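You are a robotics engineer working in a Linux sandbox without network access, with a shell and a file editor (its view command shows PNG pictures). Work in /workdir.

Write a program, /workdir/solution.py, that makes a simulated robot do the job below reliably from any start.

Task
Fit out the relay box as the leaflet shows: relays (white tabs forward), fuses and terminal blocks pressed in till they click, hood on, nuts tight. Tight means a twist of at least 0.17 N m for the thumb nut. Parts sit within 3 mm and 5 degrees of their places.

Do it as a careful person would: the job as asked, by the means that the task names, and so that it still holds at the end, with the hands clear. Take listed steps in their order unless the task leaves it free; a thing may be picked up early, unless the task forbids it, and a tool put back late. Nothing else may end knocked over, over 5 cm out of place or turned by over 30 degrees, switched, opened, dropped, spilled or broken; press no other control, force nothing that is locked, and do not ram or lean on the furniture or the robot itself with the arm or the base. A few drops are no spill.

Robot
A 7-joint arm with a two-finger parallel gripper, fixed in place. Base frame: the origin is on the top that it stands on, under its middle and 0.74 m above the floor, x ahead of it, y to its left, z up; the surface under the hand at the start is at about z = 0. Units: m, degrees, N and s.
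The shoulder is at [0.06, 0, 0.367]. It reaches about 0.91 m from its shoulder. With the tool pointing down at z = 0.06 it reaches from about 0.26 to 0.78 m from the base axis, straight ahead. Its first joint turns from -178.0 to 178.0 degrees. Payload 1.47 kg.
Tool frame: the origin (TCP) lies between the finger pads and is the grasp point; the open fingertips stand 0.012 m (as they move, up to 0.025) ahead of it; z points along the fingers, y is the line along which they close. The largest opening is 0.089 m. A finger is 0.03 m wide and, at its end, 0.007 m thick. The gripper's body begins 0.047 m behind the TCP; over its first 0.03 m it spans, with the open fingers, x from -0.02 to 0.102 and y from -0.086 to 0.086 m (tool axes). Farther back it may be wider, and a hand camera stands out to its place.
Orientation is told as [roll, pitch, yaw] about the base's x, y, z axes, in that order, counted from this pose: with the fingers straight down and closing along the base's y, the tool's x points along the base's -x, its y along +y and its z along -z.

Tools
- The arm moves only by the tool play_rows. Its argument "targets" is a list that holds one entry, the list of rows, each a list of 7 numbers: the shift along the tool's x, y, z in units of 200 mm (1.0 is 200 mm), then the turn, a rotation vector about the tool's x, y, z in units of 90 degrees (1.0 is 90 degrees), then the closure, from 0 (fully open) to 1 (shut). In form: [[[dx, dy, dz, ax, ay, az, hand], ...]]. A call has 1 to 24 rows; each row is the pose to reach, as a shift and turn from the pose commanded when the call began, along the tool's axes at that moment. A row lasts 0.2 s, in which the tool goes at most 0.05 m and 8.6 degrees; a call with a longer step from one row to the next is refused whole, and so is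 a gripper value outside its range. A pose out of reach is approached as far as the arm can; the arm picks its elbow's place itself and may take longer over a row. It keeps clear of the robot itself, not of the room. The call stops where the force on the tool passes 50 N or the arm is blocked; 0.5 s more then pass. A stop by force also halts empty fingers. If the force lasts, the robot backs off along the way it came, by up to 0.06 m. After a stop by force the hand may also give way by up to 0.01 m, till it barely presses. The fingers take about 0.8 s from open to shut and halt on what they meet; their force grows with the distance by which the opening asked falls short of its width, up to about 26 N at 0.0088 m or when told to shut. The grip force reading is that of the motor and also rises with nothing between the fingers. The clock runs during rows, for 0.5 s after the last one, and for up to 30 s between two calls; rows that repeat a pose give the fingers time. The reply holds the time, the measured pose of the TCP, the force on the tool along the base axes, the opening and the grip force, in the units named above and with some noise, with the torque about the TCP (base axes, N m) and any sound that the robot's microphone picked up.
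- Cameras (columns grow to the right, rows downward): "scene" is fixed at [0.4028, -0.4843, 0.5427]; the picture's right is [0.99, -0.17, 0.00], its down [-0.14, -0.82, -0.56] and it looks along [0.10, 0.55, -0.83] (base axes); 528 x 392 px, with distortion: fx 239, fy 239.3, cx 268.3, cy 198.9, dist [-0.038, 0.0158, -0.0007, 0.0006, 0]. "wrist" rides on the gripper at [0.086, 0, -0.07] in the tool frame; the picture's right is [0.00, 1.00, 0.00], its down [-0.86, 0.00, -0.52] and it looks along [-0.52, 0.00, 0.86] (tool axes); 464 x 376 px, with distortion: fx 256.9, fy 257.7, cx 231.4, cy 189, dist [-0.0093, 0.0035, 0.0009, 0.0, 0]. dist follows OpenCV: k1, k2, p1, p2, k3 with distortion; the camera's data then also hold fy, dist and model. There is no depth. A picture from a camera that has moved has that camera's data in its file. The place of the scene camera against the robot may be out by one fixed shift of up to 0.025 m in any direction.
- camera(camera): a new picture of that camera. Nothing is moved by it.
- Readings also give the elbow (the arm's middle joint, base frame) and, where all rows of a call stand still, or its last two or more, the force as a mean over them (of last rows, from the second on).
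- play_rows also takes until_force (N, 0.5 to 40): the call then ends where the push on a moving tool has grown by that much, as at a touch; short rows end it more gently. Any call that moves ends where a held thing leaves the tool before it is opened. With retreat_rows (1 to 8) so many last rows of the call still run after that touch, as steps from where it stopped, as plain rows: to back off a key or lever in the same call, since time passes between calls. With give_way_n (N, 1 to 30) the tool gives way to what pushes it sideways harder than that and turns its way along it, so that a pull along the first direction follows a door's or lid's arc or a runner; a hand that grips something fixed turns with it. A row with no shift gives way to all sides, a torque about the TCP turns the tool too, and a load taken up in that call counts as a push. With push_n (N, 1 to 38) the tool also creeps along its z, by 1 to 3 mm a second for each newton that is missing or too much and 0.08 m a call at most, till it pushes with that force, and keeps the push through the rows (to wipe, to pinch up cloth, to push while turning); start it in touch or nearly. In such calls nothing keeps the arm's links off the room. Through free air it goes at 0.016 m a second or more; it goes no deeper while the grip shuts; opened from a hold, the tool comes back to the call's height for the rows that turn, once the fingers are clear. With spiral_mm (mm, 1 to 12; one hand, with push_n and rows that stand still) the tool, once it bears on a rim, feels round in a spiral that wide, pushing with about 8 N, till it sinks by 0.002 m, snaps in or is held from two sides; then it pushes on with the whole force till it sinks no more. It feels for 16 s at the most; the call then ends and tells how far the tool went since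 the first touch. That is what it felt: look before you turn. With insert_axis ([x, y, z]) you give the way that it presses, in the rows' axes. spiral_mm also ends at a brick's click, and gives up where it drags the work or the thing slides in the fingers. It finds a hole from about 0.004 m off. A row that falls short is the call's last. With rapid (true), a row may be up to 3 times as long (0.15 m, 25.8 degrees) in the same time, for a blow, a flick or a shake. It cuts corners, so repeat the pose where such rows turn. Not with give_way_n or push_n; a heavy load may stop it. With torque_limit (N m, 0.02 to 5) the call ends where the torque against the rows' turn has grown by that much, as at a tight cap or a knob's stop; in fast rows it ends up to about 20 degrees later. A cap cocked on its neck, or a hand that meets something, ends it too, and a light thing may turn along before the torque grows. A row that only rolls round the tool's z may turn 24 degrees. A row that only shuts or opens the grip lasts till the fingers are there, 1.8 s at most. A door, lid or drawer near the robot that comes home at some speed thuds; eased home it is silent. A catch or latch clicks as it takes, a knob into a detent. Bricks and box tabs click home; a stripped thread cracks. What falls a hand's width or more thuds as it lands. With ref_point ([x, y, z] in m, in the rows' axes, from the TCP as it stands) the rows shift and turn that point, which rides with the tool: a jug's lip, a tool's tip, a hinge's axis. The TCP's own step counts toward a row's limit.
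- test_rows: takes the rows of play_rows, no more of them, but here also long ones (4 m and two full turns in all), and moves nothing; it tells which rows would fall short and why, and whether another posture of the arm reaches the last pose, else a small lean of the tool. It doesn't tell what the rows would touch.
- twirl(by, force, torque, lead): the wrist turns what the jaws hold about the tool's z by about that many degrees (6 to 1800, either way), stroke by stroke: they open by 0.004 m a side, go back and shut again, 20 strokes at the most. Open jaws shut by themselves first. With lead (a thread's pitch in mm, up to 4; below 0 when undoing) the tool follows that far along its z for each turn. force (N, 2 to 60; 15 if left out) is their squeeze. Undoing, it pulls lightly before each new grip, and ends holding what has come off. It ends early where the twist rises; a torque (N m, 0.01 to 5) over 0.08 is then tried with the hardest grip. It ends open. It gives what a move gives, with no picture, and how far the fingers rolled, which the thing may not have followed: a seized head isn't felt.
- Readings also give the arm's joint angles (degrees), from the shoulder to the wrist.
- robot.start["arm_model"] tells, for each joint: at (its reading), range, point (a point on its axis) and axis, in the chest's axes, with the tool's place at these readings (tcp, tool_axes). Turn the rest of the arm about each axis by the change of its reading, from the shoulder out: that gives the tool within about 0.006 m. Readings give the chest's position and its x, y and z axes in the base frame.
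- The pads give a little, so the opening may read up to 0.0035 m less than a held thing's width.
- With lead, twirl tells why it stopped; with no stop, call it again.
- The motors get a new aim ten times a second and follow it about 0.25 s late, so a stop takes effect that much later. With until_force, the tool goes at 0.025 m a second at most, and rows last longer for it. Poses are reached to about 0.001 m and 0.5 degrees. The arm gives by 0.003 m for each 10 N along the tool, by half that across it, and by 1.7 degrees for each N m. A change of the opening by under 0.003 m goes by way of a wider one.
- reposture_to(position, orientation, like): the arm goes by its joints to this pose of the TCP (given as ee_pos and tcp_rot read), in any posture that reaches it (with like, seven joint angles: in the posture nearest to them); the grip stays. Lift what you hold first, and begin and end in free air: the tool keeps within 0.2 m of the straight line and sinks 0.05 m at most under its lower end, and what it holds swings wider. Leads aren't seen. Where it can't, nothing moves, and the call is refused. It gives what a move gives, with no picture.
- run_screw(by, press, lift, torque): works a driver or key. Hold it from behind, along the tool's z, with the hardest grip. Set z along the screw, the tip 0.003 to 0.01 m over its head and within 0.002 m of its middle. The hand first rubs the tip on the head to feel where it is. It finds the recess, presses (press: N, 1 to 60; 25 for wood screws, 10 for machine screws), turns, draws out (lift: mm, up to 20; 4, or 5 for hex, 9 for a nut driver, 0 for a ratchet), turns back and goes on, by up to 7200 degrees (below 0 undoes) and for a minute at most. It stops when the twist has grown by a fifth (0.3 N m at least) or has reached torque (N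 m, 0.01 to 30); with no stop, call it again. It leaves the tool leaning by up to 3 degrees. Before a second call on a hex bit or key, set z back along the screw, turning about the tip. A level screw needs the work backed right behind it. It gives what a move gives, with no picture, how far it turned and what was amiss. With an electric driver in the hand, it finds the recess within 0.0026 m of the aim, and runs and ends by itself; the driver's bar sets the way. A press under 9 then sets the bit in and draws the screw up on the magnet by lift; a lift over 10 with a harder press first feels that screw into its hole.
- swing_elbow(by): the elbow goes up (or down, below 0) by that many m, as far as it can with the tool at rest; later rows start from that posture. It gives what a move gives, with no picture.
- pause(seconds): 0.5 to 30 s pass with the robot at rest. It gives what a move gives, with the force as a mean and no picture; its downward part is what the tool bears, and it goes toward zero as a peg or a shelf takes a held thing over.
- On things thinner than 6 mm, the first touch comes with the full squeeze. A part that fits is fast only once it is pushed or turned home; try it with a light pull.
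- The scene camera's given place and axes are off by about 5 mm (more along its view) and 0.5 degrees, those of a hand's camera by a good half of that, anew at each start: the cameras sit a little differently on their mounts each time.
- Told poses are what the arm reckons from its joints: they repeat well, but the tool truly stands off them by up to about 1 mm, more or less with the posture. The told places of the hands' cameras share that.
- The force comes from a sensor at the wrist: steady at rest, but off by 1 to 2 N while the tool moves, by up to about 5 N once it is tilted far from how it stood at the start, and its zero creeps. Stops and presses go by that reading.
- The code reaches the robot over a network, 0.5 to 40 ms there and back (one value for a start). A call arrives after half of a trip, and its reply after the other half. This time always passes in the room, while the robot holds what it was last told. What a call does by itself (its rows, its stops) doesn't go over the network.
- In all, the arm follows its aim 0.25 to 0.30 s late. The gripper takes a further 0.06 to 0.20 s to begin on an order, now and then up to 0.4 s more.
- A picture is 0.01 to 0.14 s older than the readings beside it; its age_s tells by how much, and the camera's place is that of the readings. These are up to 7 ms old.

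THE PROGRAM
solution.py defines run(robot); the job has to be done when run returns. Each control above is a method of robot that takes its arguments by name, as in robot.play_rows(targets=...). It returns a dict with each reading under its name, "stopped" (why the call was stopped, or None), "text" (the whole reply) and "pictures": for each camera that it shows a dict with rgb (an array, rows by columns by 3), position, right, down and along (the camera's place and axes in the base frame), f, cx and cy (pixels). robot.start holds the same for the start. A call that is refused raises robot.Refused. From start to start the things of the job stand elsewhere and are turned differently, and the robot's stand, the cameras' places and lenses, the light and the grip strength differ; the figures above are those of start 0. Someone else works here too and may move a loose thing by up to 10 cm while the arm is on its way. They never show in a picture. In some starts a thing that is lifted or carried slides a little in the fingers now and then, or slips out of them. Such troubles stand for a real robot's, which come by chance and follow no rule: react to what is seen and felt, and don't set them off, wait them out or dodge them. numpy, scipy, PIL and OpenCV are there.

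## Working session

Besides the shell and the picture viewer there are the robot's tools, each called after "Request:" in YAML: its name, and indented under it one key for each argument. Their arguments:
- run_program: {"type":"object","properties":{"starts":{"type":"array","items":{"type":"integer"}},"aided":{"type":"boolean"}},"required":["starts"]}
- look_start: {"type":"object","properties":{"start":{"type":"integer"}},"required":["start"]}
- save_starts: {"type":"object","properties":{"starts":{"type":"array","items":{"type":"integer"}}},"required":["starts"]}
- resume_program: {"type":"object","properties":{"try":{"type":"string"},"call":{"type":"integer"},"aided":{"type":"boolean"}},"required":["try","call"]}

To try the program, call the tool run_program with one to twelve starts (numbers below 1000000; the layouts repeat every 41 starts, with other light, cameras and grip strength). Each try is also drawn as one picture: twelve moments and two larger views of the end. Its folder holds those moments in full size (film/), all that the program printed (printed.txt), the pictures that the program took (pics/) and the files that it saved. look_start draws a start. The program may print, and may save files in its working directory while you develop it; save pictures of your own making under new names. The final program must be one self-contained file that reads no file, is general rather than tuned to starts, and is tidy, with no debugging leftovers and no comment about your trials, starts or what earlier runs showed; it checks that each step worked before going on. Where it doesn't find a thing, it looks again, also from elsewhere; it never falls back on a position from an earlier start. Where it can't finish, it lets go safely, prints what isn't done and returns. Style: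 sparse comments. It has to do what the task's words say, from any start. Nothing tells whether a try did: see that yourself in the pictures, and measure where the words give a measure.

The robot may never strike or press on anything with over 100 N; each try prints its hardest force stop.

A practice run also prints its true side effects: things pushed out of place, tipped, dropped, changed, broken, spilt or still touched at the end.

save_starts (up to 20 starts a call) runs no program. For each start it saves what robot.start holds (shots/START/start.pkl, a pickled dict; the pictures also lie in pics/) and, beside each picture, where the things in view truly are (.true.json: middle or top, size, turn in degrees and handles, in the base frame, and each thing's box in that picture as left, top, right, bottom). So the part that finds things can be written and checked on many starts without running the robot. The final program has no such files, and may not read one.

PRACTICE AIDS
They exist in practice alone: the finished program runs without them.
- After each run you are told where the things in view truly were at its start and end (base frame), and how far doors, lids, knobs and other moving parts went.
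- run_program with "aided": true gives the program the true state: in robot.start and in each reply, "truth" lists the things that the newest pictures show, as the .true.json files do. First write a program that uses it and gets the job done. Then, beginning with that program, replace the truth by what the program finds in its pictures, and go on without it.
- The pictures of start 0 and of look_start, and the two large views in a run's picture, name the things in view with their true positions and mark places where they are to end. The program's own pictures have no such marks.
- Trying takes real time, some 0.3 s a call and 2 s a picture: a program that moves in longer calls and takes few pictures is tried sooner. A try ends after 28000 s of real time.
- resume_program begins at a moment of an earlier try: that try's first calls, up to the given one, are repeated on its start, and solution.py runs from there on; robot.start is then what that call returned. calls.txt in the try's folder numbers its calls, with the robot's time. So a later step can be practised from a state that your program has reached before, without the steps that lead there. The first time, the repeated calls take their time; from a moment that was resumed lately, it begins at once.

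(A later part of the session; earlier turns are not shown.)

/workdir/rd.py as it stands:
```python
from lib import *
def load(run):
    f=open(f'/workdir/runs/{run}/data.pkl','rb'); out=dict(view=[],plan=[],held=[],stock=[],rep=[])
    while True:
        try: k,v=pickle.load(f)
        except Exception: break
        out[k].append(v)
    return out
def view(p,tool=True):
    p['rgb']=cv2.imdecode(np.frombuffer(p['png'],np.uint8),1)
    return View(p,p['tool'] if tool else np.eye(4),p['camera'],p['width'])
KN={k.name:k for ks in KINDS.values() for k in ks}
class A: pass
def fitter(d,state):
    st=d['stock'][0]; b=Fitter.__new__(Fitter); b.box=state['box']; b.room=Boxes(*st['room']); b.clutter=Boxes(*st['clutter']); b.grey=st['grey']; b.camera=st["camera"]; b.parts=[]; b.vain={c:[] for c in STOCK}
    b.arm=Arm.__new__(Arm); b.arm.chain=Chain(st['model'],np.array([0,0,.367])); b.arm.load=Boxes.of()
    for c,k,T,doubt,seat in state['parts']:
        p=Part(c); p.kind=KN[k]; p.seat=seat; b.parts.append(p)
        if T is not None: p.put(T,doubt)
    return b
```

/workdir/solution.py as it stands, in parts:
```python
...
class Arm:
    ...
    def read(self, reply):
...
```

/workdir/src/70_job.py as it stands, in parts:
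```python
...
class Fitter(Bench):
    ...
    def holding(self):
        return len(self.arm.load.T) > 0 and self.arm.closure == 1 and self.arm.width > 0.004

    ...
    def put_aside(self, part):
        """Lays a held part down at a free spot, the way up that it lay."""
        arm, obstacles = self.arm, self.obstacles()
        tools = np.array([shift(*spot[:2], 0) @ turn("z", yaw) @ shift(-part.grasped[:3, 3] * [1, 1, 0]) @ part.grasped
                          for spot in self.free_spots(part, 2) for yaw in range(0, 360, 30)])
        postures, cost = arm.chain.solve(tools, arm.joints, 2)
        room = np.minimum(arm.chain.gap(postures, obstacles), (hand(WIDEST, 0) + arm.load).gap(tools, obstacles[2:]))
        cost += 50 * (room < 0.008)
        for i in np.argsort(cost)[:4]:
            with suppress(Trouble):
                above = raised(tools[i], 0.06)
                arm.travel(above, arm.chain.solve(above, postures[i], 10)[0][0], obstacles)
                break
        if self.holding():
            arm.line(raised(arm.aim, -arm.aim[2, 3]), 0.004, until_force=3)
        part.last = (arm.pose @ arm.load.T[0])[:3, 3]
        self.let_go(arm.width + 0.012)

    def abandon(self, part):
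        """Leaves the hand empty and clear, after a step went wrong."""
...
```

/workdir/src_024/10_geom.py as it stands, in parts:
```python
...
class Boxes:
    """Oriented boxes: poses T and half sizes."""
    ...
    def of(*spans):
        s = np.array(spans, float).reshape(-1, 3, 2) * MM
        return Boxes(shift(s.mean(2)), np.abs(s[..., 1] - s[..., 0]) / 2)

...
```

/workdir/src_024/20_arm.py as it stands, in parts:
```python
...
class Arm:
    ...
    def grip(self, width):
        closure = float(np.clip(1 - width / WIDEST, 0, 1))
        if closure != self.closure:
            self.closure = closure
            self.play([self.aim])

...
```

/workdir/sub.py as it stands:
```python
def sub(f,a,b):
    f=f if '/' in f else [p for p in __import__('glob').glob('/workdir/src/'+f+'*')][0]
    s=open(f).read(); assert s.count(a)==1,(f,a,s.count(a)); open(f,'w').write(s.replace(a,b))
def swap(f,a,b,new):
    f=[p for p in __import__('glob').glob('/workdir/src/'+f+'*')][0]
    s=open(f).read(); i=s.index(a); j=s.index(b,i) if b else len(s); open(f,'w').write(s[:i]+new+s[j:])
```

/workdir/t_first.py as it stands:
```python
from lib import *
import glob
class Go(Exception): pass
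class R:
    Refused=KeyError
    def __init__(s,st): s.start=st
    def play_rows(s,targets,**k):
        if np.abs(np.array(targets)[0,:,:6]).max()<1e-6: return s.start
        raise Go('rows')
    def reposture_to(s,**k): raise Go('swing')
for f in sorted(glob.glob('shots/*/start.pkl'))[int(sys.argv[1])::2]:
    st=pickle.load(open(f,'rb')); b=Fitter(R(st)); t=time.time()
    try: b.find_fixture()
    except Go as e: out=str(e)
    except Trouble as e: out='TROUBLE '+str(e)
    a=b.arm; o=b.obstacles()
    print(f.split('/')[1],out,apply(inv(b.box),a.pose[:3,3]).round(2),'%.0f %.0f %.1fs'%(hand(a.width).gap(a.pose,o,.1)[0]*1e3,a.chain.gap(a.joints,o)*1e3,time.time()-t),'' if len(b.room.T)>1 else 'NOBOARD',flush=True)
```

View /workdir/v/m.png

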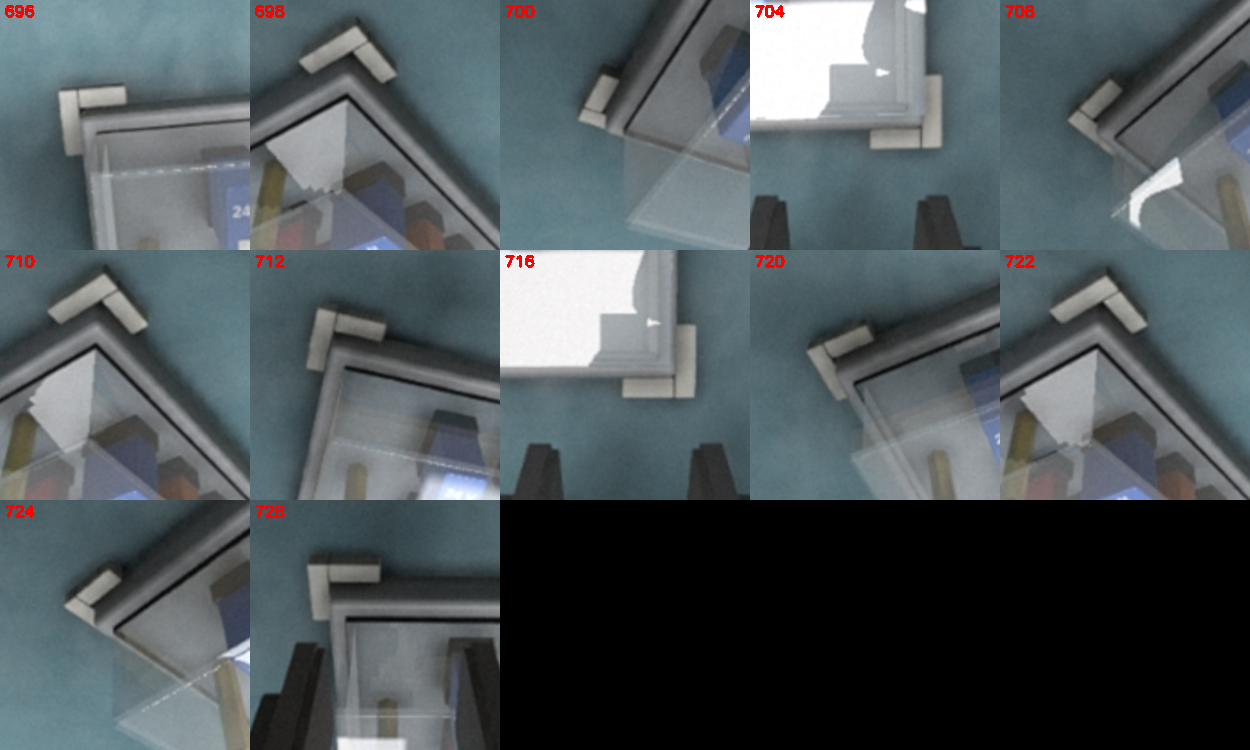

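```bash
cd /workdir; export OMP_NUM_THREADS=1 OPENBLAS_NUM_THREADS=1; python - <<'E'
from sub import *
sub('70','''        if self.holding():
            self.put_aside(part)
        arm.load = Boxes.of()
''','''        if self.holding():
            self.put_aside(part)
        elif arm.closure == 1:
            arm.grip(arm.width + 0.006)
        arm.load = Boxes.of()
''')
E
(python t_first.py 0 > /tmp/f0.txt 2>&1 & python t_first.py 1 > /tmp/f1.txt 2>&1; wait); cat /tmp/f0.txt /tmp/f1.txt | awk '{print $2}' | sort | uniq -c; grep -h -E "TROUBLE|NOBOARD|Error" /tmp/f?.txt
time python t_stock2.py $(ls -d runs/02[04]_start* | sed 's/runs\///' | grep -v -E "start(102|106)") 2>&1 | cut -c1-200
```

```text
     16 rows
     69 swing
020_start100 43s n15 T15 
020_start104 36s n15 T15 
020_start111 39s n15 T15 
020_start112 39s n15 T15 
020_start117 48s n17 T15 
020_start118 44s n15 T15 
020_start121 40s n15 T15 
020_start122 41s n15 T15 
020_start96 46s n19 T15 | white fuse e36 [  -6.23 -180.71   21.54]
020_start99 42s n15 T15 
024_start164 43s n15 T15 
024_start169 38s n15 T15 
024_start172 42s n15 T15 
024_start175 38s n15 T15 
024_start178 39s n16 T15 
024_start184 40s n15 T15 
024_start188 28s n15 T15 
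024_start193 31s n15 T15 
024_start197 37s n15 T15 
024_start198 34s n15 T15 
024_start200 37s n15 T15 
024_start201 33s n15 T15 
hood true 22 [0.57 0.64 0.68 0.68 0.69 0.7 ] med 0.76 false 0 [-1]
blue true 46 [0.54 0.54 0.62 0.62 0.62 0.63] med 0.74 false 0 [-1]
orange true 44 [0.6  0.62 0.62 0.63 0.65 0.66] med 0.77 false 0 [-1]
green true 88 [0.73 0.74 0.74 0.74 0.75 0.76] med 0.81 false 0 [-1]
red true 22 [0.67 0.69 0.71 0.72 0.74 0.74] med 0.77 false 0 [-1]
yellow true 22 [0.58 0.6  0.63 0.71 0.71 0.72] med 0.76 false 0 [-1]
purple true 22 [0.71 0.71 0.72 0.72 0.73 0.74] med 0.76 false 0 [-1]
black true 44 [0.59 0.62 0.68 0.69 0.69 0.7 ] med 0.75 false 0 [-1]
white true 22 [0.29 0.42 0.66 0.69 0.72 0.72] med 0.75 false 5 [ 0.38  0.36  0.35  0.02 -0.25 -1.  ]
real	7m11.677s
user	13m55.733s
sys	0m10.415s
```

```bash
cd /workdir; cat build.sh; ./build.sh; cp solution.py keep_025_clean.py; wc solution.py; python -c "import ast;ast.parse(open('solution.py').read())"; python -m pyflakes solution.py 2>&1 | head; grep -n -E "open\(|pickle|_LOG" solution.py; awk 'length>135' solution.py | wc -l
```

```text
#!/bin/bash
# build.sh [dev file ...] : concatenates the sources (and dev add-ons) into solution.py
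cd /workdir && cat src/[0-9]*.py "$@" > solution.py && python -m py_compile solution.py && wc -l solution.py
1819 solution.py
 1819 11857 91275 solution.py
python3.13: No module named pyflakes
1
```

Request:
run_program:
  starts: [216,241,206,207,208,209,211,212,214,215,217,218]

```text
start 216: the program ran to its end; ended at 1319 s after 612 calls; force stops 0; side effects: none; picture: runs/025_start216/film.png
truly, at the start (base frame, m): clear hood middle [0.075, 0.365, 0.044], turned 0.0 degrees; blue relay middle [0.737, 0.298, 0.017], turned 83.0 degrees; orange relay middle [0.337, 0.188, 0.026], turned 156.0 degrees; orange relay middle [0.469, 0.341, 0.026], turned -78.0 degrees; blue relay middle [0.651, 0.325, 0.026], turned 76.0 degrees; red fuse middle [0.632, 0.364, 0.013], turned -122.0 degrees; yellow fuse middle [0.681, 0.279, 0.013], turned -159.0 degrees; purple fuse middle [0.382, 0.166, 0.013], turned 13.0 degrees; white fuse middle [0.691, 0.474, 0.013], turned -19.0 degrees; six-way terminal block middle [0.584, 0.275, 0.021], turned -79.0 degrees; three-way terminal block middle [0.175, 0.204, 0.021], turned -99.0 degrees; five-way terminal block middle [0.709, 0.168, 0.021], turned 79.0 degrees; four-way terminal block middle [0.504, 0.268, 0.021], turned 172.0 degrees; thumb nut middle [0.136, 0.461, 0.015], turned -156.0 degrees; thumb nut middle [0.039, 0.265, 0.015], turned 164.0 degrees; relay box base middle [0.32, 0.34, 0.047], turned 0.0 degrees
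truly, at the end (base frame, m): clear hood middle [0.321, 0.356, 0.063], turned 0.0 degrees; blue relay middle [0.267, 0.383, 0.047], turned 0.0 degrees; orange relay middle [0.302, 0.382, 0.047], turned 0.0 degrees; orange relay middle [0.339, 0.382, 0.047], turned 0.0 degrees; blue relay middle [0.375, 0.382, 0.047], turned 0.0 degrees; red fuse middle [0.266, 0.337, 0.044], turned 0.0 degrees; yellow fuse middle [0.302, 0.337, 0.044], turned 180.0 degrees; purple fuse middle [0.338, 0.337, 0.044], turned 0.0 degrees; white fuse middle [0.374, 0.336, 0.044], turned 0.0 degrees; six-way terminal block middle [0.245, 0.287, 0.042], turned 0.0 degrees; three-way terminal block middle [0.298, 0.286, 0.042], turned -180.0 degrees; five-way terminal block middle [0.349, 0.286, 0.042], turned 0.0 degrees; four-way terminal block middle [0.4, 0.286, 0.042], turned 180.0 degrees; thumb nut middle [0.407, 0.356, 0.082], turned 138.0 degrees; thumb nut middle [0.233, 0.357, 0.082], turned 102.0 degrees; relay box base middle [0.32, 0.339, 0.047], turned 0.0 degrees
yellow fuse: stopped in row 3: the held thing left the tool; the commanded pose is now the measured one
yellow fuse: the held thing left the tool; the commanded pose is now the measured one
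The relay box is fitted out.

start 241: the program ran to its end; ended at 1364 s after 617 calls; force stops 0; side effects: none; picture: runs/025_start241/film.png
truly, at the start (base frame, m): clear hood middle [0.311, 0.205, 0.044], turned -45.0 degrees; blue relay middle [0.642, -0.003, 0.026], turned -17.0 degrees; orange relay middle [0.474, 0.153, 0.026], turned 159.0 degrees; orange relay middle [0.696, -0.35, 0.014], turned -76.0 degrees; blue relay middle [0.778, -0.134, 0.026], turned 22.0 degrees; red fuse middle [0.686, -0.291, 0.013], turned -11.0 degrees; yellow fuse middle [0.531, -0.381, 0.005], turned -109.0 degrees; purple fuse middle [0.723, -0.235, 0.013], turned 97.0 degrees; white fuse middle [0.381, -0.051, 0.013], turned 114.0 degrees; six-way terminal block middle [0.617, -0.237, 0.021], turned 95.0 degrees; three-way terminal block middle [0.621, -0.064, 0.022], turned -146.0 degrees; five-way terminal block middle [0.578, 0.049, 0.021], turned 155.0 degrees; four-way terminal block middle [0.407, -0.121, 0.021], turned -58.0 degrees; thumb nut middle [0.224, 0.018, 0.015], turned 168.0 degrees; thumb nut middle [0.532, 0.114, 0.015], turned 97.0 degrees; relay box base middle [0.467, 0.014, 0.047], turned -45.0 degrees
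truly, at the end (base frame, m): clear hood middle [0.479, 0.025, 0.063], turned -45.0 degrees; blue relay middle [0.535, 0.006, 0.047], turned -45.0 degrees; orange relay middle [0.484, 0.057, 0.047], turned -45.0 degrees; orange relay middle [0.51, 0.031, 0.047], turned -45.0 degrees; blue relay middle [0.459, 0.082, 0.047], turned -45.0 degrees; red fuse middle [0.426, 0.05, 0.044], turned -45.0 degrees; yellow fuse middle [0.452, 0.025, 0.044], turned -45.0 degrees; purple fuse middle [0.477, -0.001, 0.044], turned -45.0 degrees; white fuse middle [0.503, -0.026, 0.044], turned 135.0 degrees; six-way terminal block middle [0.376, 0.029, 0.042], turned 135.0 degrees; three-way terminal block middle [0.413, -0.008, 0.042], turned 135.0 degrees; five-way terminal block middle [0.449, -0.044, 0.042], turned 135.0 degrees; four-way terminal block middle [0.485, -0.08, 0.042], turned -46.0 degrees; thumb nut middle [0.417, 0.087, 0.082], turned 148.0 degrees; thumb nut middle [0.54, -0.036, 0.082], turned 119.0 degrees; relay box base middle [0.466, 0.014, 0.047], turned -45.0 degrees
yellow fuse: it slipped out of the fingers
black nut: the arm fell short
black nut: no clear way
black nut: the held thing left the tool; the commanded pose is now the measured one
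The relay box is fitted out.

start 206: the program ran to its end; ended at 1392 s after 675 calls; force stops 0; side effects: none; picture: runs/025_start206/film.png
truly, at the start (base frame, m): clear hood middle [0.268, 0.293, 0.044], turned 149.0 degrees; blue relay middle [0.605, -0.12, 0.021], turned 61.0 degrees; orange relay middle [0.59, -0.211, 0.026], turned -93.0 degrees; orange relay middle [0.706, -0.186, 0.018], turned 42.0 degrees; blue relay middle [0.48, 0.144, 0.026], turned -130.0 degrees; red fuse middle [0.449, -0.334, 0.005], turned -56.0 degrees; yellow fuse middle [0.697, -0.112, 0.013], turned 99.0 degrees; purple fuse middle [0.567, 0.07, 0.013], turned 104.0 degrees; white fuse middle [0.215, -0.041, 0.005], turned 93.0 degrees; six-way terminal block middle [0.499, -0.011, 0.021], turned -153.0 degrees; three-way terminal block middle [0.657, -0.141, 0.021], turned 167.0 degrees; five-way terminal block middle [0.46, -0.078, 0.021], turned 155.0 degrees; four-way terminal block middle [0.592, -0.052, 0.021], turned -138.0 degrees; thumb nut middle [0.176, 0.187, 0.015], turned -163.0 degrees; thumb nut middle [0.272, 0.053, 0.015], turned -171.0 degrees; relay box base middle [0.396, 0.085, 0.047], turned -45.0 degrees
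truly, at the end (base frame, m): clear hood middle [0.408, 0.097, 0.063], turned 135.0 degrees; blue relay middle [0.464, 0.077, 0.047], turned -45.0 degrees; orange relay middle [0.413, 0.128, 0.047], turned -45.0 degrees; orange relay middle [0.439, 0.102, 0.047], turned -45.0 degrees; blue relay middle [0.388, 0.153, 0.047], turned -45.0 degrees; red fuse middle [0.355, 0.121, 0.044], turned 135.0 degrees; yellow fuse middle [0.381, 0.096, 0.044], turned 135.0 degrees; purple fuse middle [0.406, 0.07, 0.044], turned 135.0 degrees; white fuse middle [0.432, 0.045, 0.044], turned -45.0 degrees; six-way terminal block middle [0.305, 0.101, 0.042], turned 135.0 degrees; three-way terminal block middle [0.342, 0.063, 0.042], turned 135.0 degrees; five-way terminal block middle [0.378, 0.027, 0.042], turned 136.0 degrees; four-way terminal block middle [0.414, -0.009, 0.042], turned 135.0 degrees; thumb nut middle [0.346, 0.159, 0.082], turned 124.0 degrees; thumb nut middle [0.469, 0.035, 0.082], turned 131.0 degrees; relay box base middle [0.395, 0.085, 0.047], turned -45.0 degrees
red fuse: it is no longer where it was
The relay box is fitted out.

start 207: the program ran to its end; ended at 1230 s after 581 calls; force stops 0; side effects: none; picture: runs/025_start207/film.png
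truly, at the start (base frame, m): clear hood middle [0.311, 0.205, 0.044], turned -45.0 degrees; blue relay middle [0.355, -0.209, 0.018], turned -107.0 degrees; orange relay middle [0.396, -0.122, 0.026], turned 75.0 degrees; orange relay middle [0.441, -0.134, 0.026], turned -58.0 degrees; blue relay middle [0.742, -0.219, 0.026], turned -174.0 degrees; red fuse middle [0.649, -0.309, 0.013], turned 99.0 degrees; yellow fuse middle [0.583, -0.279, 0.018], turned -159.0 degrees; purple fuse middle [0.501, -0.271, 0.013], turned 9.0 degrees; white fuse middle [0.705, -0.334, 0.011], turned 178.0 degrees; six-way terminal block middle [0.764, -0.117, 0.021], turned 40.0 degrees; three-way terminal block middle [0.394, -0.211, 0.007], turned -53.0 degrees; five-way terminal block middle [0.482, -0.219, 0.021], turned -45.0 degrees; four-way terminal block middle [0.552, -0.339, 0.013], turned -74.0 degrees; thumb nut middle [0.282, -0.035, 0.015], turned 58.0 degrees; thumb nut middle [0.382, 0.25, 0.015], turned 44.0 degrees; relay box base middle [0.467, 0.014, 0.047], turned -45.0 degrees
truly, at the end (base frame, m): clear hood middle [0.479, 0.026, 0.063], turned -45.0 degrees; blue relay middle [0.535, 0.006, 0.047], turned -45.0 degrees; orange relay middle [0.51, 0.031, 0.047], turned -45.0 degrees; orange relay middle [0.485, 0.057, 0.047], turned -45.0 degrees; blue relay middle [0.459, 0.082, 0.047], turned -45.0 degrees; red fuse middle [0.426, 0.05, 0.044], turned 135.0 degrees; yellow fuse middle [0.452, 0.025, 0.044], turned 135.0 degrees; purple fuse middle [0.477, -0.001, 0.044], turned -45.0 degrees; white fuse middle [0.503, -0.026, 0.044], turned -45.0 degrees; six-way terminal block middle [0.376, 0.03, 0.042], turned 135.0 degrees; three-way terminal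 block middle [0.413, -0.008, 0.042], turned -45.0 degrees; five-way terminal block middle [0.449, -0.044, 0.042], turned -45.0 degrees; four-way terminal block middle [0.485, -0.08, 0.042], turned -45.0 degrees; thumb nut middle [0.417, 0.088, 0.082], turned 69.0 degrees; thumb nut middle [0.54, -0.036, 0.082], turned -27.0 degrees; relay box base middle [0.467, 0.014, 0.047], turned -45.0 degrees
6-way block: it is no longer where it was
The relay box is fitted out.

start 208: the program ran to its end; ended at 1298 s after 633 calls; force stops 0; side effects: none; picture: runs/025_start208/film.png
truly, at the start (base frame, m): clear hood middle [0.342, 0.257, 0.044], turned -157.0 degrees; blue relay middle [0.667, -0.021, 0.026], turned 27.0 degrees; orange relay middle [0.541, -0.364, 0.008], turned -138.0 degrees; orange relay middle [0.585, -0.13, 0.016], turned 8.0 degrees; blue relay middle [0.604, -0.209, 0.026], turned 63.0 degrees; red fuse middle [0.713, -0.064, 0.013], turned -7.0 degrees; yellow fuse middle [0.681, -0.29, 0.013], turned 12.0 degrees; purple fuse middle [0.429, -0.165, 0.013], turned -162.0 degrees; white fuse middle [0.72, -0.225, 0.013], turned -114.0 degrees; six-way terminal block middle [0.634, -0.354, 0.021], turned -67.0 degrees; three-way terminal block middle [0.447, 0.136, 0.021], turned -172.0 degrees; five-way terminal block middle [0.78, -0.146, 0.021], turned 127.0 degrees; four-way terminal block middle [0.803, -0.231, 0.021], turned 164.0 degrees; thumb nut middle [0.262, 0.138, 0.015], turned 130.0 degrees; thumb nut middle [0.409, -0.109, 0.015], turned 50.0 degrees; relay box base middle [0.502, -0.021, 0.047], turned -45.0 degrees
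truly, at the end (base frame, m): clear hood middle [0.514, -0.01, 0.063], turned 135.0 degrees; blue relay middle [0.494, 0.047, 0.047], turned -45.0 degrees; orange relay middle [0.545, -0.004, 0.047], turned -45.0 degrees; orange relay middle [0.519, 0.021, 0.047], turned -45.0 degrees; blue relay middle [0.57, -0.029, 0.047], turned -45.0 degrees; red fuse middle [0.462, 0.015, 0.044], turned -45.0 degrees; yellow fuse middle [0.487, -0.011, 0.044], turned -45.0 degrees; purple fuse middle [0.512, -0.036, 0.044], turned -45.0 degrees; white fuse middle [0.538, -0.062, 0.044], turned -45.0 degrees; six-way terminal block middle [0.411, -0.006, 0.042], turned -45.0 degrees; three-way terminal block middle [0.449, -0.043, 0.042], turned 135.0 degrees; five-way terminal block middle [0.485, -0.08, 0.042], turned 135.0 degrees; four-way terminal block middle [0.521, -0.116, 0.042], turned 135.0 degrees; thumb nut middle [0.452, 0.052, 0.082], turned 84.0 degrees; thumb nut middle [0.575, -0.071, 0.082], turned 37.0 degrees; relay box base middle [0.502, -0.022, 0.047], turned -45.0 degrees
yellow fuse: it is no longer where it was
The relay box is fitted out.

start 209: the program ran to its end; ended at 1214 s after 562 calls; force stops 0; side effects: none; picture: runs/025_start209/film.png
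truly, at the start (base frame, m): clear hood middle [0.336, 0.156, 0.044], turned 133.0 degrees; blue relay middle [0.603, -0.25, 0.026], turned -79.0 degrees; orange relay middle [0.824, -0.274, 0.026], turned 154.0 degrees; orange relay middle [0.746, -0.093, 0.026], turned -71.0 degrees; blue relay middle [0.441, -0.21, 0.026], turned -156.0 degrees; red fuse middle [0.76, -0.356, 0.013], turned -142.0 degrees; yellow fuse middle [0.447, -0.125, 0.013], turned -111.0 degrees; white fuse middle [0.674, -0.042, 0.013], turned 59.0 degrees; six-way terminal block middle [0.54, -0.368, 0.013], turned -87.0 degrees; three-way terminal block middle [0.631, 0.004, 0.021], turned 15.0 degrees; five-way terminal block middle [0.387, -0.073, 0.021], turned 109.0 degrees; four-way terminal block middle [0.485, -0.163, 0.021], turned 42.0 degrees; thumb nut middle [0.416, 0.195, 0.015], turned 159.0 degrees; thumb nut middle [0.381, -0.221, 0.007], turned 45.0 degrees; blue t-shirt middle [0.27, 0.435, 0.05], its own corners (two of the hem, then the upper outer ends) [[0.31, 0.335, 0.006], [0.3, 0.371, 0.005], [0.367, 0.395, 0.035], [0.357, 0.385, 0.008]], the middle of its top edge [0.244, 0.492, 0.082], 13% lying open; laundry tub middle [0.272, 0.442, 0.045], turned -135.0 degrees
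truly, at the end (base frame, m): clear hood middle [0.55, -0.045, 0.063], turned 135.0 degrees; blue relay middle [0.606, -0.065, 0.047], turned -45.0 degrees; orange relay middle [0.555, -0.014, 0.047], turned -45.0 degrees; orange relay middle [0.58, -0.039, 0.047], turned -45.0 degrees; blue relay middle [0.53, 0.011, 0.047], turned -45.0 degrees; red fuse middle [0.497, -0.021, 0.044], turned -45.0 degrees; yellow fuse middle [0.522, -0.046, 0.044], turned -45.0 degrees; purple fuse middle [0.548, -0.072, 0.044], turned -45.0 degrees; white fuse middle [0.573, -0.097, 0.044], turned -45.0 degrees; six-way terminal block middle [0.447, -0.042, 0.042], turned -45.0 degrees; three-way terminal block middle [0.484, -0.079, 0.042], turned -45.0 degrees; five-way terminal block middle [0.52, -0.115, 0.042], turned 135.0 degrees; four-way terminal block middle [0.556, -0.151, 0.042], turned 135.0 degrees; thumb nut middle [0.611, -0.107, 0.082], turned 84.0 degrees; thumb nut middle [0.488, 0.016, 0.082], turned 65.0 degrees; relay box base middle [0.537, -0.057, 0.047], turned -45.0 degrees
yellow fuse: the held thing left the tool; the commanded pose is now the measured one
white fuse: it slipped out of the fingers
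The relay box is fitted out.

start 211: the program ran to its end; ended at 1144 s after 509 calls; force stops 0; side effects: none; picture: runs/025_start211/film.png
truly, at the start (base frame, m): clear hood middle [0.625, -0.365, 0.044], turned 180.0 degrees; blue relay middle [0.197, -0.2, 0.026], turned 175.0 degrees; orange relay middle [0.316, -0.448, 0.026], turned -44.0 degrees; orange relay middle [0.296, -0.187, 0.026], turned -74.0 degrees; blue relay middle [0.152, -0.253, 0.026], turned 168.0 degrees; red fuse middle [0.25, -0.288, 0.016], turned -4.0 degrees; yellow fuse middle [0.378, -0.203, 0.013], turned -24.0 degrees; purple fuse middle [0.216, -0.262, 0.013], turned -179.0 degrees; white fuse middle [0.194, -0.453, 0.013], turned 142.0 degrees; six-way terminal block middle [0.065, -0.472, 0.021], turned -78.0 degrees; three-way terminal block middle [0.184, -0.052, 0.013], turned 134.0 degrees; five-way terminal block middle [0.419, -0.438, 0.021], turned -11.0 degrees; four-way terminal block middle [0.238, -0.438, 0.021], turned 72.0 degrees; thumb nut middle [0.518, -0.205, 0.015], turned 81.0 degrees; thumb nut middle [0.471, -0.154, 0.011], turned -76.0 degrees; relay box base middle [0.38, -0.34, 0.047], turned 180.0 degrees
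truly, at the end (base frame, m): clear hood middle [0.379, -0.358, 0.063], turned -180.0 degrees; blue relay middle [0.326, -0.384, 0.047], turned -180.0 degrees; orange relay middle [0.362, -0.384, 0.047], turned -180.0 degrees; orange relay middle [0.398, -0.384, 0.047], turned -180.0 degrees; blue relay middle [0.434, -0.384, 0.047], turned -180.0 degrees; red fuse middle [0.433, -0.338, 0.044], turned -180.0 degrees; yellow fuse middle [0.397, -0.338, 0.044], turned -180.0 degrees; purple fuse middle [0.361, -0.338, 0.044], turned -180.0 degrees; white fuse middle [0.325, -0.338, 0.044], turned -180.0 degrees; six-way terminal block middle [0.454, -0.288, 0.042], turned 0.0 degrees; three-way terminal block middle [0.401, -0.288, 0.042], turned -180.0 degrees; five-way terminal block middle [0.35, -0.288, 0.042], turned 0.0 degrees; four-way terminal block middle [0.299, -0.288, 0.042], turned -180.0 degrees; thumb nut middle [0.466, -0.358, 0.082], turned 45.0 degrees; thumb nut middle [0.292, -0.358, 0.082], turned 136.0 degrees; relay box base middle [0.379, -0.341, 0.047], turned -180.0 degrees
yellow fuse: it is no longer where it was
The relay box is fitted out.

start 212: the program ran to its end; ended at 1141 s after 526 calls; force stops 0; side effects: none; picture: runs/025_start212/film.png
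truly, at the start (base frame, m): clear hood middle [0.38, 0.011, 0.044], turned -95.0 degrees; blue relay middle [0.169, -0.138, 0.026], turned -145.0 degrees; orange relay middle [0.254, -0.595, 0.026], turned 79.0 degrees; orange relay middle [0.447, -0.415, 0.026], turned 178.0 degrees; blue relay middle [0.358, -0.543, 0.026], turned -166.0 degrees; red fuse middle [0.34, -0.363, 0.013], turned 12.0 degrees; yellow fuse middle [0.432, -0.532, 0.013], turned -23.0 degrees; purple fuse middle [0.149, -0.381, 0.009], turned 9.0 degrees; white fuse middle [0.435, -0.61, 0.013], turned 77.0 degrees; six-way terminal block middle [0.276, -0.405, 0.021], turned 68.0 degrees; three-way terminal block middle [0.115, -0.446, 0.009], turned -5.0 degrees; five-way terminal block middle [0.232, -0.29, 0.021], turned 142.0 degrees; four-way terminal block middle [0.182, -0.261, 0.021], turned -134.0 degrees; thumb nut middle [0.282, -0.066, 0.015], turned -50.0 degrees; thumb nut middle [0.24, 0.045, 0.015], turned -90.0 degrees; relay box base middle [0.34, -0.22, 0.047], turned -90.0 degrees
truly, at the end (base frame, m): clear hood middle [0.357, -0.221, 0.063], turned -90.0 degrees; blue relay middle [0.383, -0.166, 0.047], turned -90.0 degrees; orange relay middle [0.383, -0.238, 0.047], turned -90.0 degrees; orange relay middle [0.383, -0.202, 0.047], turned -90.0 degrees; blue relay middle [0.383, -0.274, 0.047], turned -90.0 degrees; red fuse middle [0.337, -0.166, 0.044], turned -90.0 degrees; yellow fuse middle [0.337, -0.202, 0.044], turned -90.0 degrees; purple fuse middle [0.337, -0.238, 0.044], turned -90.0 degrees; white fuse middle [0.337, -0.274, 0.044], turned -90.0 degrees; six-way terminal block middle [0.287, -0.145, 0.042], turned 90.0 degrees; three-way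 terminal block middle [0.287, -0.198, 0.042], turned -90.0 degrees; five-way terminal block middle [0.287, -0.249, 0.042], turned 90.0 degrees; four-way terminal block middle [0.287, -0.3, 0.042], turned -90.0 degrees; thumb nut middle [0.357, -0.133, 0.082], turned -72.0 degrees; thumb nut middle [0.357, -0.307, 0.082], turned -168.0 degrees; relay box base middle [0.34, -0.22, 0.047], turned -90.0 degrees
black nut: stopped in row 3: the arm was blocked (arm near the robot's body); the commanded pose is now the measured one
The relay box is fitted out.

start 214: the program ran to its end; ended at 1925 s after 978 calls; force stops 0; side effects: none; picture: runs/025_start214/film.png
truly, at the start (base frame, m): clear hood middle [0.075, 0.365, 0.044], turned 0.0 degrees; blue relay middle [0.522, 0.255, 0.026], turned -95.0 degrees; orange relay middle [0.337, 0.229, 0.026], turned -88.0 degrees; orange relay middle [0.454, 0.191, 0.026], turned -178.0 degrees; blue relay middle [0.482, 0.105, 0.018], turned -80.0 degrees; red fuse middle [0.407, 0.174, 0.013], turned 126.0 degrees; yellow fuse middle [0.695, 0.294, 0.013], turned 36.0 degrees; purple fuse middle [0.624, 0.261, 0.013], turned 148.0 degrees; white fuse middle [0.602, 0.497, 0.008], turned -110.0 degrees; six-way terminal block middle [0.509, 0.2, 0.021], turned -135.0 degrees; three-way terminal block middle [0.221, 0.465, 0.021], turned 22.0 degrees; five-way terminal block middle [0.307, 0.46, 0.021], turned 25.0 degrees; four-way terminal block middle [0.345, 0.185, 0.021], turned 3.0 degrees; thumb nut middle [0.103, 0.461, 0.015], turned 24.0 degrees; thumb nut middle [0.286, 0.153, 0.011], turned -94.0 degrees
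truly, at the end (base frame, m): clear hood middle [0.32, 0.357, 0.063], turned 0.0 degrees; blue relay middle [0.266, 0.383, 0.047], turned 0.0 degrees; orange relay middle [0.302, 0.383, 0.047], turned 0.0 degrees; orange relay middle [0.338, 0.383, 0.047], turned 0.0 degrees; blue relay middle [0.374, 0.383, 0.047], turned 0.0 degrees; red fuse middle [0.266, 0.337, 0.044], turned 0.0 degrees; yellow fuse middle [0.302, 0.337, 0.044], turned 0.0 degrees; purple fuse middle [0.338, 0.337, 0.044], turned 0.0 degrees; white fuse middle [0.374, 0.337, 0.044], turned 180.0 degrees; six-way terminal block middle [0.245, 0.287, 0.042], turned 180.0 degrees; three-way terminal block middle [0.298, 0.287, 0.042], turned 0.0 degrees; five-way terminal block middle [0.349, 0.287, 0.042], turned 0.0 degrees; four-way terminal block middle [0.4, 0.287, 0.042], turned 0.0 degrees; thumb nut middle [0.233, 0.357, 0.082], turned -25.0 degrees; thumb nut middle [0.501, 0.02, 0.007], turned 31.0 degrees; address label middle [0.82, 0.214, 0.075], turned 0.0 degrees
red fuse: the held thing left the tool; the commanded pose is now the measured one
white fuse: it slipped out of the fingers
hood: it slipped out of the fingers
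black nut: stopped in row 4: the held thing left the tool; the commanded pose is now the measured one
Not fitted: black nut

start 215: the program ran to its end; ended at 656 s after 441 calls; force stops 0; side effects: none; picture: runs/025_start215/film.png
truly, at the start (base frame, m): clear hood middle [0.267, 0.334, 0.044], turned 49.0 degrees; blue relay middle [0.559, 0.074, 0.026], turned -51.0 degrees; orange relay middle [0.411, -0.253, 0.008], turned 16.0 degrees; orange relay middle [0.74, -0.129, 0.026], turned -166.0 degrees; blue relay middle [0.532, -0.153, 0.026], turned 22.0 degrees; red fuse middle [0.393, -0.06, 0.013], turned -43.0 degrees; yellow fuse middle [0.276, 0.121, 0.013], turned 36.0 degrees; purple fuse middle [0.618, -0.231, 0.013], turned 70.0 degrees; white fuse middle [0.291, 0.032, 0.013], turned 179.0 degrees; six-way terminal block middle [0.695, -0.281, 0.007], turned -133.0 degrees; three-way terminal block middle [0.616, -0.038, 0.017], turned -74.0 degrees; five-way terminal block middle [0.344, -0.033, 0.021], turned -10.0 degrees; four-way terminal block middle [0.698, -0.104, 0.021], turned -69.0 degrees; thumb nut middle [0.272, -0.137, 0.007], turned -34.0 degrees; thumb nut middle [0.217, 0.125, 0.015], turned -150.0 degrees; address label middle [0.696, -0.393, 0.075], turned -45.0 degrees
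truly, at the end (base frame, m): clear hood middle [0.267, 0.334, 0.044], turned 49.0 degrees; blue relay middle [0.424, 0.118, 0.047], turned -45.0 degrees; orange relay middle [0.411, -0.253, 0.008], turned 16.0 degrees; orange relay middle [0.475, 0.067, 0.047], turned -45.0 degrees; blue relay middle [0.5, 0.042, 0.047], turned -45.0 degrees; red fuse middle [0.393, -0.06, 0.013], turned -43.0 degrees; yellow fuse middle [0.276, 0.121, 0.013], turned 36.0 degrees; purple fuse middle [0.618, -0.232, 0.013], turned 70.0 degrees; white fuse middle [0.291, 0.032, 0.013], turned 179.0 degrees; six-way terminal block middle [0.695, -0.281, 0.007], turned -133.0 degrees; three-way terminal block middle [0.616, -0.038, 0.017], turned -83.0 degrees; five-way terminal block middle [0.344, -0.033, 0.021], turned -10.0 degrees; four-way terminal block middle [0.698, -0.104, 0.021], turned -69.0 degrees; thumb nut middle [0.272, -0.137, 0.007], turned -34.0 degrees; thumb nut middle [0.217, 0.125, 0.015], turned -150.0 degrees; blue t-shirt middle [0.164, 0.541, 0.05], its own corners (two of the hem, then the upper outer ends) [[0.204, 0.441, 0.006], [0.194, 0.477, 0.005], [0.261, 0.501, 0.035], [0.25, 0.491, 0.008]], the middle of its top edge [0.138, 0.598, 0.082], 13% lying open
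orange relay: it was not found
orange relay: it was not found
orange relay: it was not found
orange relay: it was not found
orange relay: it was not found
orange relay: it was not found
orange relay: it was not found
orange relay: it was not found
Not fitted: hood, orange relay, 5-way block, 3-way block, 4-way block, 6-way block, red fuse, yellow fuse, purple fuse, black nut, black nut, white fuse

start 217: the program ran to its end; ended at 1185 s after 539 calls; force stops 0; side effects: none; picture: runs/025_start217/film.png
truly, at the start (base frame, m): clear hood middle [0.311, 0.205, 0.044], turned -45.0 degrees; blue relay middle [0.699, -0.051, 0.026], turned -32.0 degrees; orange relay middle [0.545, -0.117, 0.026], turned -30.0 degrees; orange relay middle [0.484, -0.255, 0.026], turned -115.0 degrees; blue relay middle [0.545, -0.233, 0.026], turned -36.0 degrees; red fuse middle [0.339, -0.096, 0.013], turned -106.0 degrees; yellow fuse middle [0.681, -0.288, 0.013], turned 125.0 degrees; purple fuse middle [0.781, -0.224, 0.013], turned -126.0 degrees; white fuse middle [0.338, -0.045, 0.013], turned 11.0 degrees; six-way terminal block middle [0.581, -0.171, 0.021], turned -55.0 degrees; three-way terminal block middle [0.431, -0.11, 0.021], turned 73.0 degrees; five-way terminal block middle [0.792, -0.059, 0.014], turned 72.0 degrees; four-way terminal block middle [0.511, -0.217, 0.021], turned 147.0 degrees; thumb nut middle [0.409, -0.14, 0.015], turned -122.0 degrees; thumb nut middle [0.246, -0.031, 0.009], turned 58.0 degrees; relay kit board middle [0.453, 0.0, 0.009], turned -45.0 degrees
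truly, at the end (base frame, m): clear hood middle [0.479, 0.026, 0.063], turned -46.0 degrees; blue relay middle [0.535, 0.006, 0.047], turned -46.0 degrees; orange relay middle [0.484, 0.056, 0.047], turned -45.0 degrees; orange relay middle [0.51, 0.031, 0.047], turned -45.0 degrees; blue relay middle [0.459, 0.082, 0.047], turned -45.0 degrees; red fuse middle [0.426, 0.05, 0.044], turned -45.0 degrees; yellow fuse middle [0.452, 0.024, 0.044], turned -45.0 degrees; purple fuse middle [0.477, -0.001, 0.044], turned -45.0 degrees; white fuse middle [0.503, -0.027, 0.044], turned -45.0 degrees; six-way terminal block middle [0.376, 0.029, 0.042], turned -45.0 degrees; three-way terminal block middle [0.413, -0.008, 0.042], turned 135.0 degrees; five-way terminal block middle [0.45, -0.044, 0.042], turned -45.0 degrees; four-way terminal block middle [0.486, -0.081, 0.042], turned 135.0 degrees; thumb nut middle [0.417, 0.087, 0.082], turned -119.0 degrees; thumb nut middle [0.54, -0.036, 0.082], turned 63.0 degrees; relay box base middle [0.467, 0.014, 0.047], turned -45.0 degrees
The relay box is fitted out.

start 218: the program ran to its end; ended at 1056 s after 459 calls; force stops 0; side effects: none; picture: runs/025_start218/film.png
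truly, at the start (base frame, m): clear hood middle [0.625, -0.365, 0.044], turned -180.0 degrees; blue relay middle [0.31, -0.085, 0.018], turned 169.0 degrees; orange relay middle [0.371, -0.102, 0.018], turned -30.0 degrees; orange relay middle [-0.002, -0.3, 0.026], turned -63.0 degrees; blue relay middle [0.161, -0.449, 0.026], turned -118.0 degrees; red fuse middle [0.042, -0.143, 0.008], turned -108.0 degrees; yellow fuse middle [0.311, -0.446, 0.013], turned -40.0 degrees; purple fuse middle [0.162, -0.185, 0.013], turned -20.0 degrees; white fuse middle [-0.005, -0.353, 0.013], turned -78.0 degrees; six-way terminal block middle [0.025, -0.452, 0.021], turned -13.0 degrees; three-way terminal block middle [0.093, -0.446, 0.021], turned 115.0 degrees; five-way terminal block middle [0.208, -0.441, 0.021], turned -125.0 degrees; four-way terminal block middle [0.406, -0.189, 0.021], turned 165.0 degrees; thumb nut middle [0.49, -0.209, 0.015], turned -48.0 degrees; thumb nut middle [0.558, -0.279, 0.015], turned -106.0 degrees; relay box base middle [0.38, -0.34, 0.047], turned -180.0 degrees
truly, at the end (base frame, m): clear hood middle [0.38, -0.357, 0.063], turned 180.0 degrees; blue relay middle [0.326, -0.383, 0.047], turned 180.0 degrees; orange relay middle [0.362, -0.383, 0.047], turned 180.0 degrees; orange relay middle [0.398, -0.383, 0.047], turned 180.0 degrees; blue relay middle [0.434, -0.384, 0.047], turned 180.0 degrees; red fuse middle [0.434, -0.338, 0.044], turned 180.0 degrees; yellow fuse middle [0.398, -0.338, 0.044], turned 0.0 degrees; purple fuse middle [0.362, -0.338, 0.044], turned 0.0 degrees; white fuse middle [0.326, -0.338, 0.044], turned 180.0 degrees; six-way terminal block middle [0.455, -0.288, 0.042], turned 0.0 degrees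; three-way terminal block middle [0.402, -0.287, 0.042], turned -180.0 degrees; five-way terminal block middle [0.351, -0.287, 0.042], turned 0.0 degrees; four-way terminal block middle [0.3, -0.287, 0.042], turned -180.0 degrees; thumb nut middle [0.467, -0.358, 0.082], turned -102.0 degrees; thumb nut middle [0.293, -0.357, 0.082], turned -163.0 degrees; relay box base middle [0.38, -0.34, 0.047], turned 180.0 degrees
The relay box is fitted out.
```

```bash
cd /workdir; ls runs/025_start215 runs/025_start215/pics | head -30; cat $(ls runs/025_start215/pics/*wrist.json | sed -n 3p); tail -5 runs/025_start214/calls.txt; ls runs/025_start214/pics/*.png | wc -l
```

```text
runs/025_start215:
calls.txt
film
film.png
pics
printed.txt
solution.py

runs/025_start215/pics:
000_scene.json
000_scene.png
000_wrist.json
000_wrist.png
002_wrist.json
002_wrist.png
005_wrist.json
005_wrist.png
007_wrist.json
007_wrist.png
010_wrist.json
010_wrist.png
012_wrist.json
012_wrist.png
015_wrist.json
015_wrist.png
017_wrist.json
017_wrist.png
021_wrist.json
021_wrist.png
023_wrist.json
{"position": [0.626, -0.0462, 0.2241], "right": [-0.3414, -0.94, 0.0007], "down": [-0.6641, 0.2417, 0.7075], "along": [-0.6652, 0.241, -0.7067], "f": 256.9, "cx": 231.4, "cy": 189.0, "fy": 257.7, "dist": [-0.0093, 0.0035, 0.0009, 0.0, 0], "model": "radial", "age_s": 0.029}974 1914.0 s play_rows
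975 1917.3 s play_rows
976 1918.2 s play_rows
977 1919.6 s play_rows
978 1925.5 s play_rows
167
```

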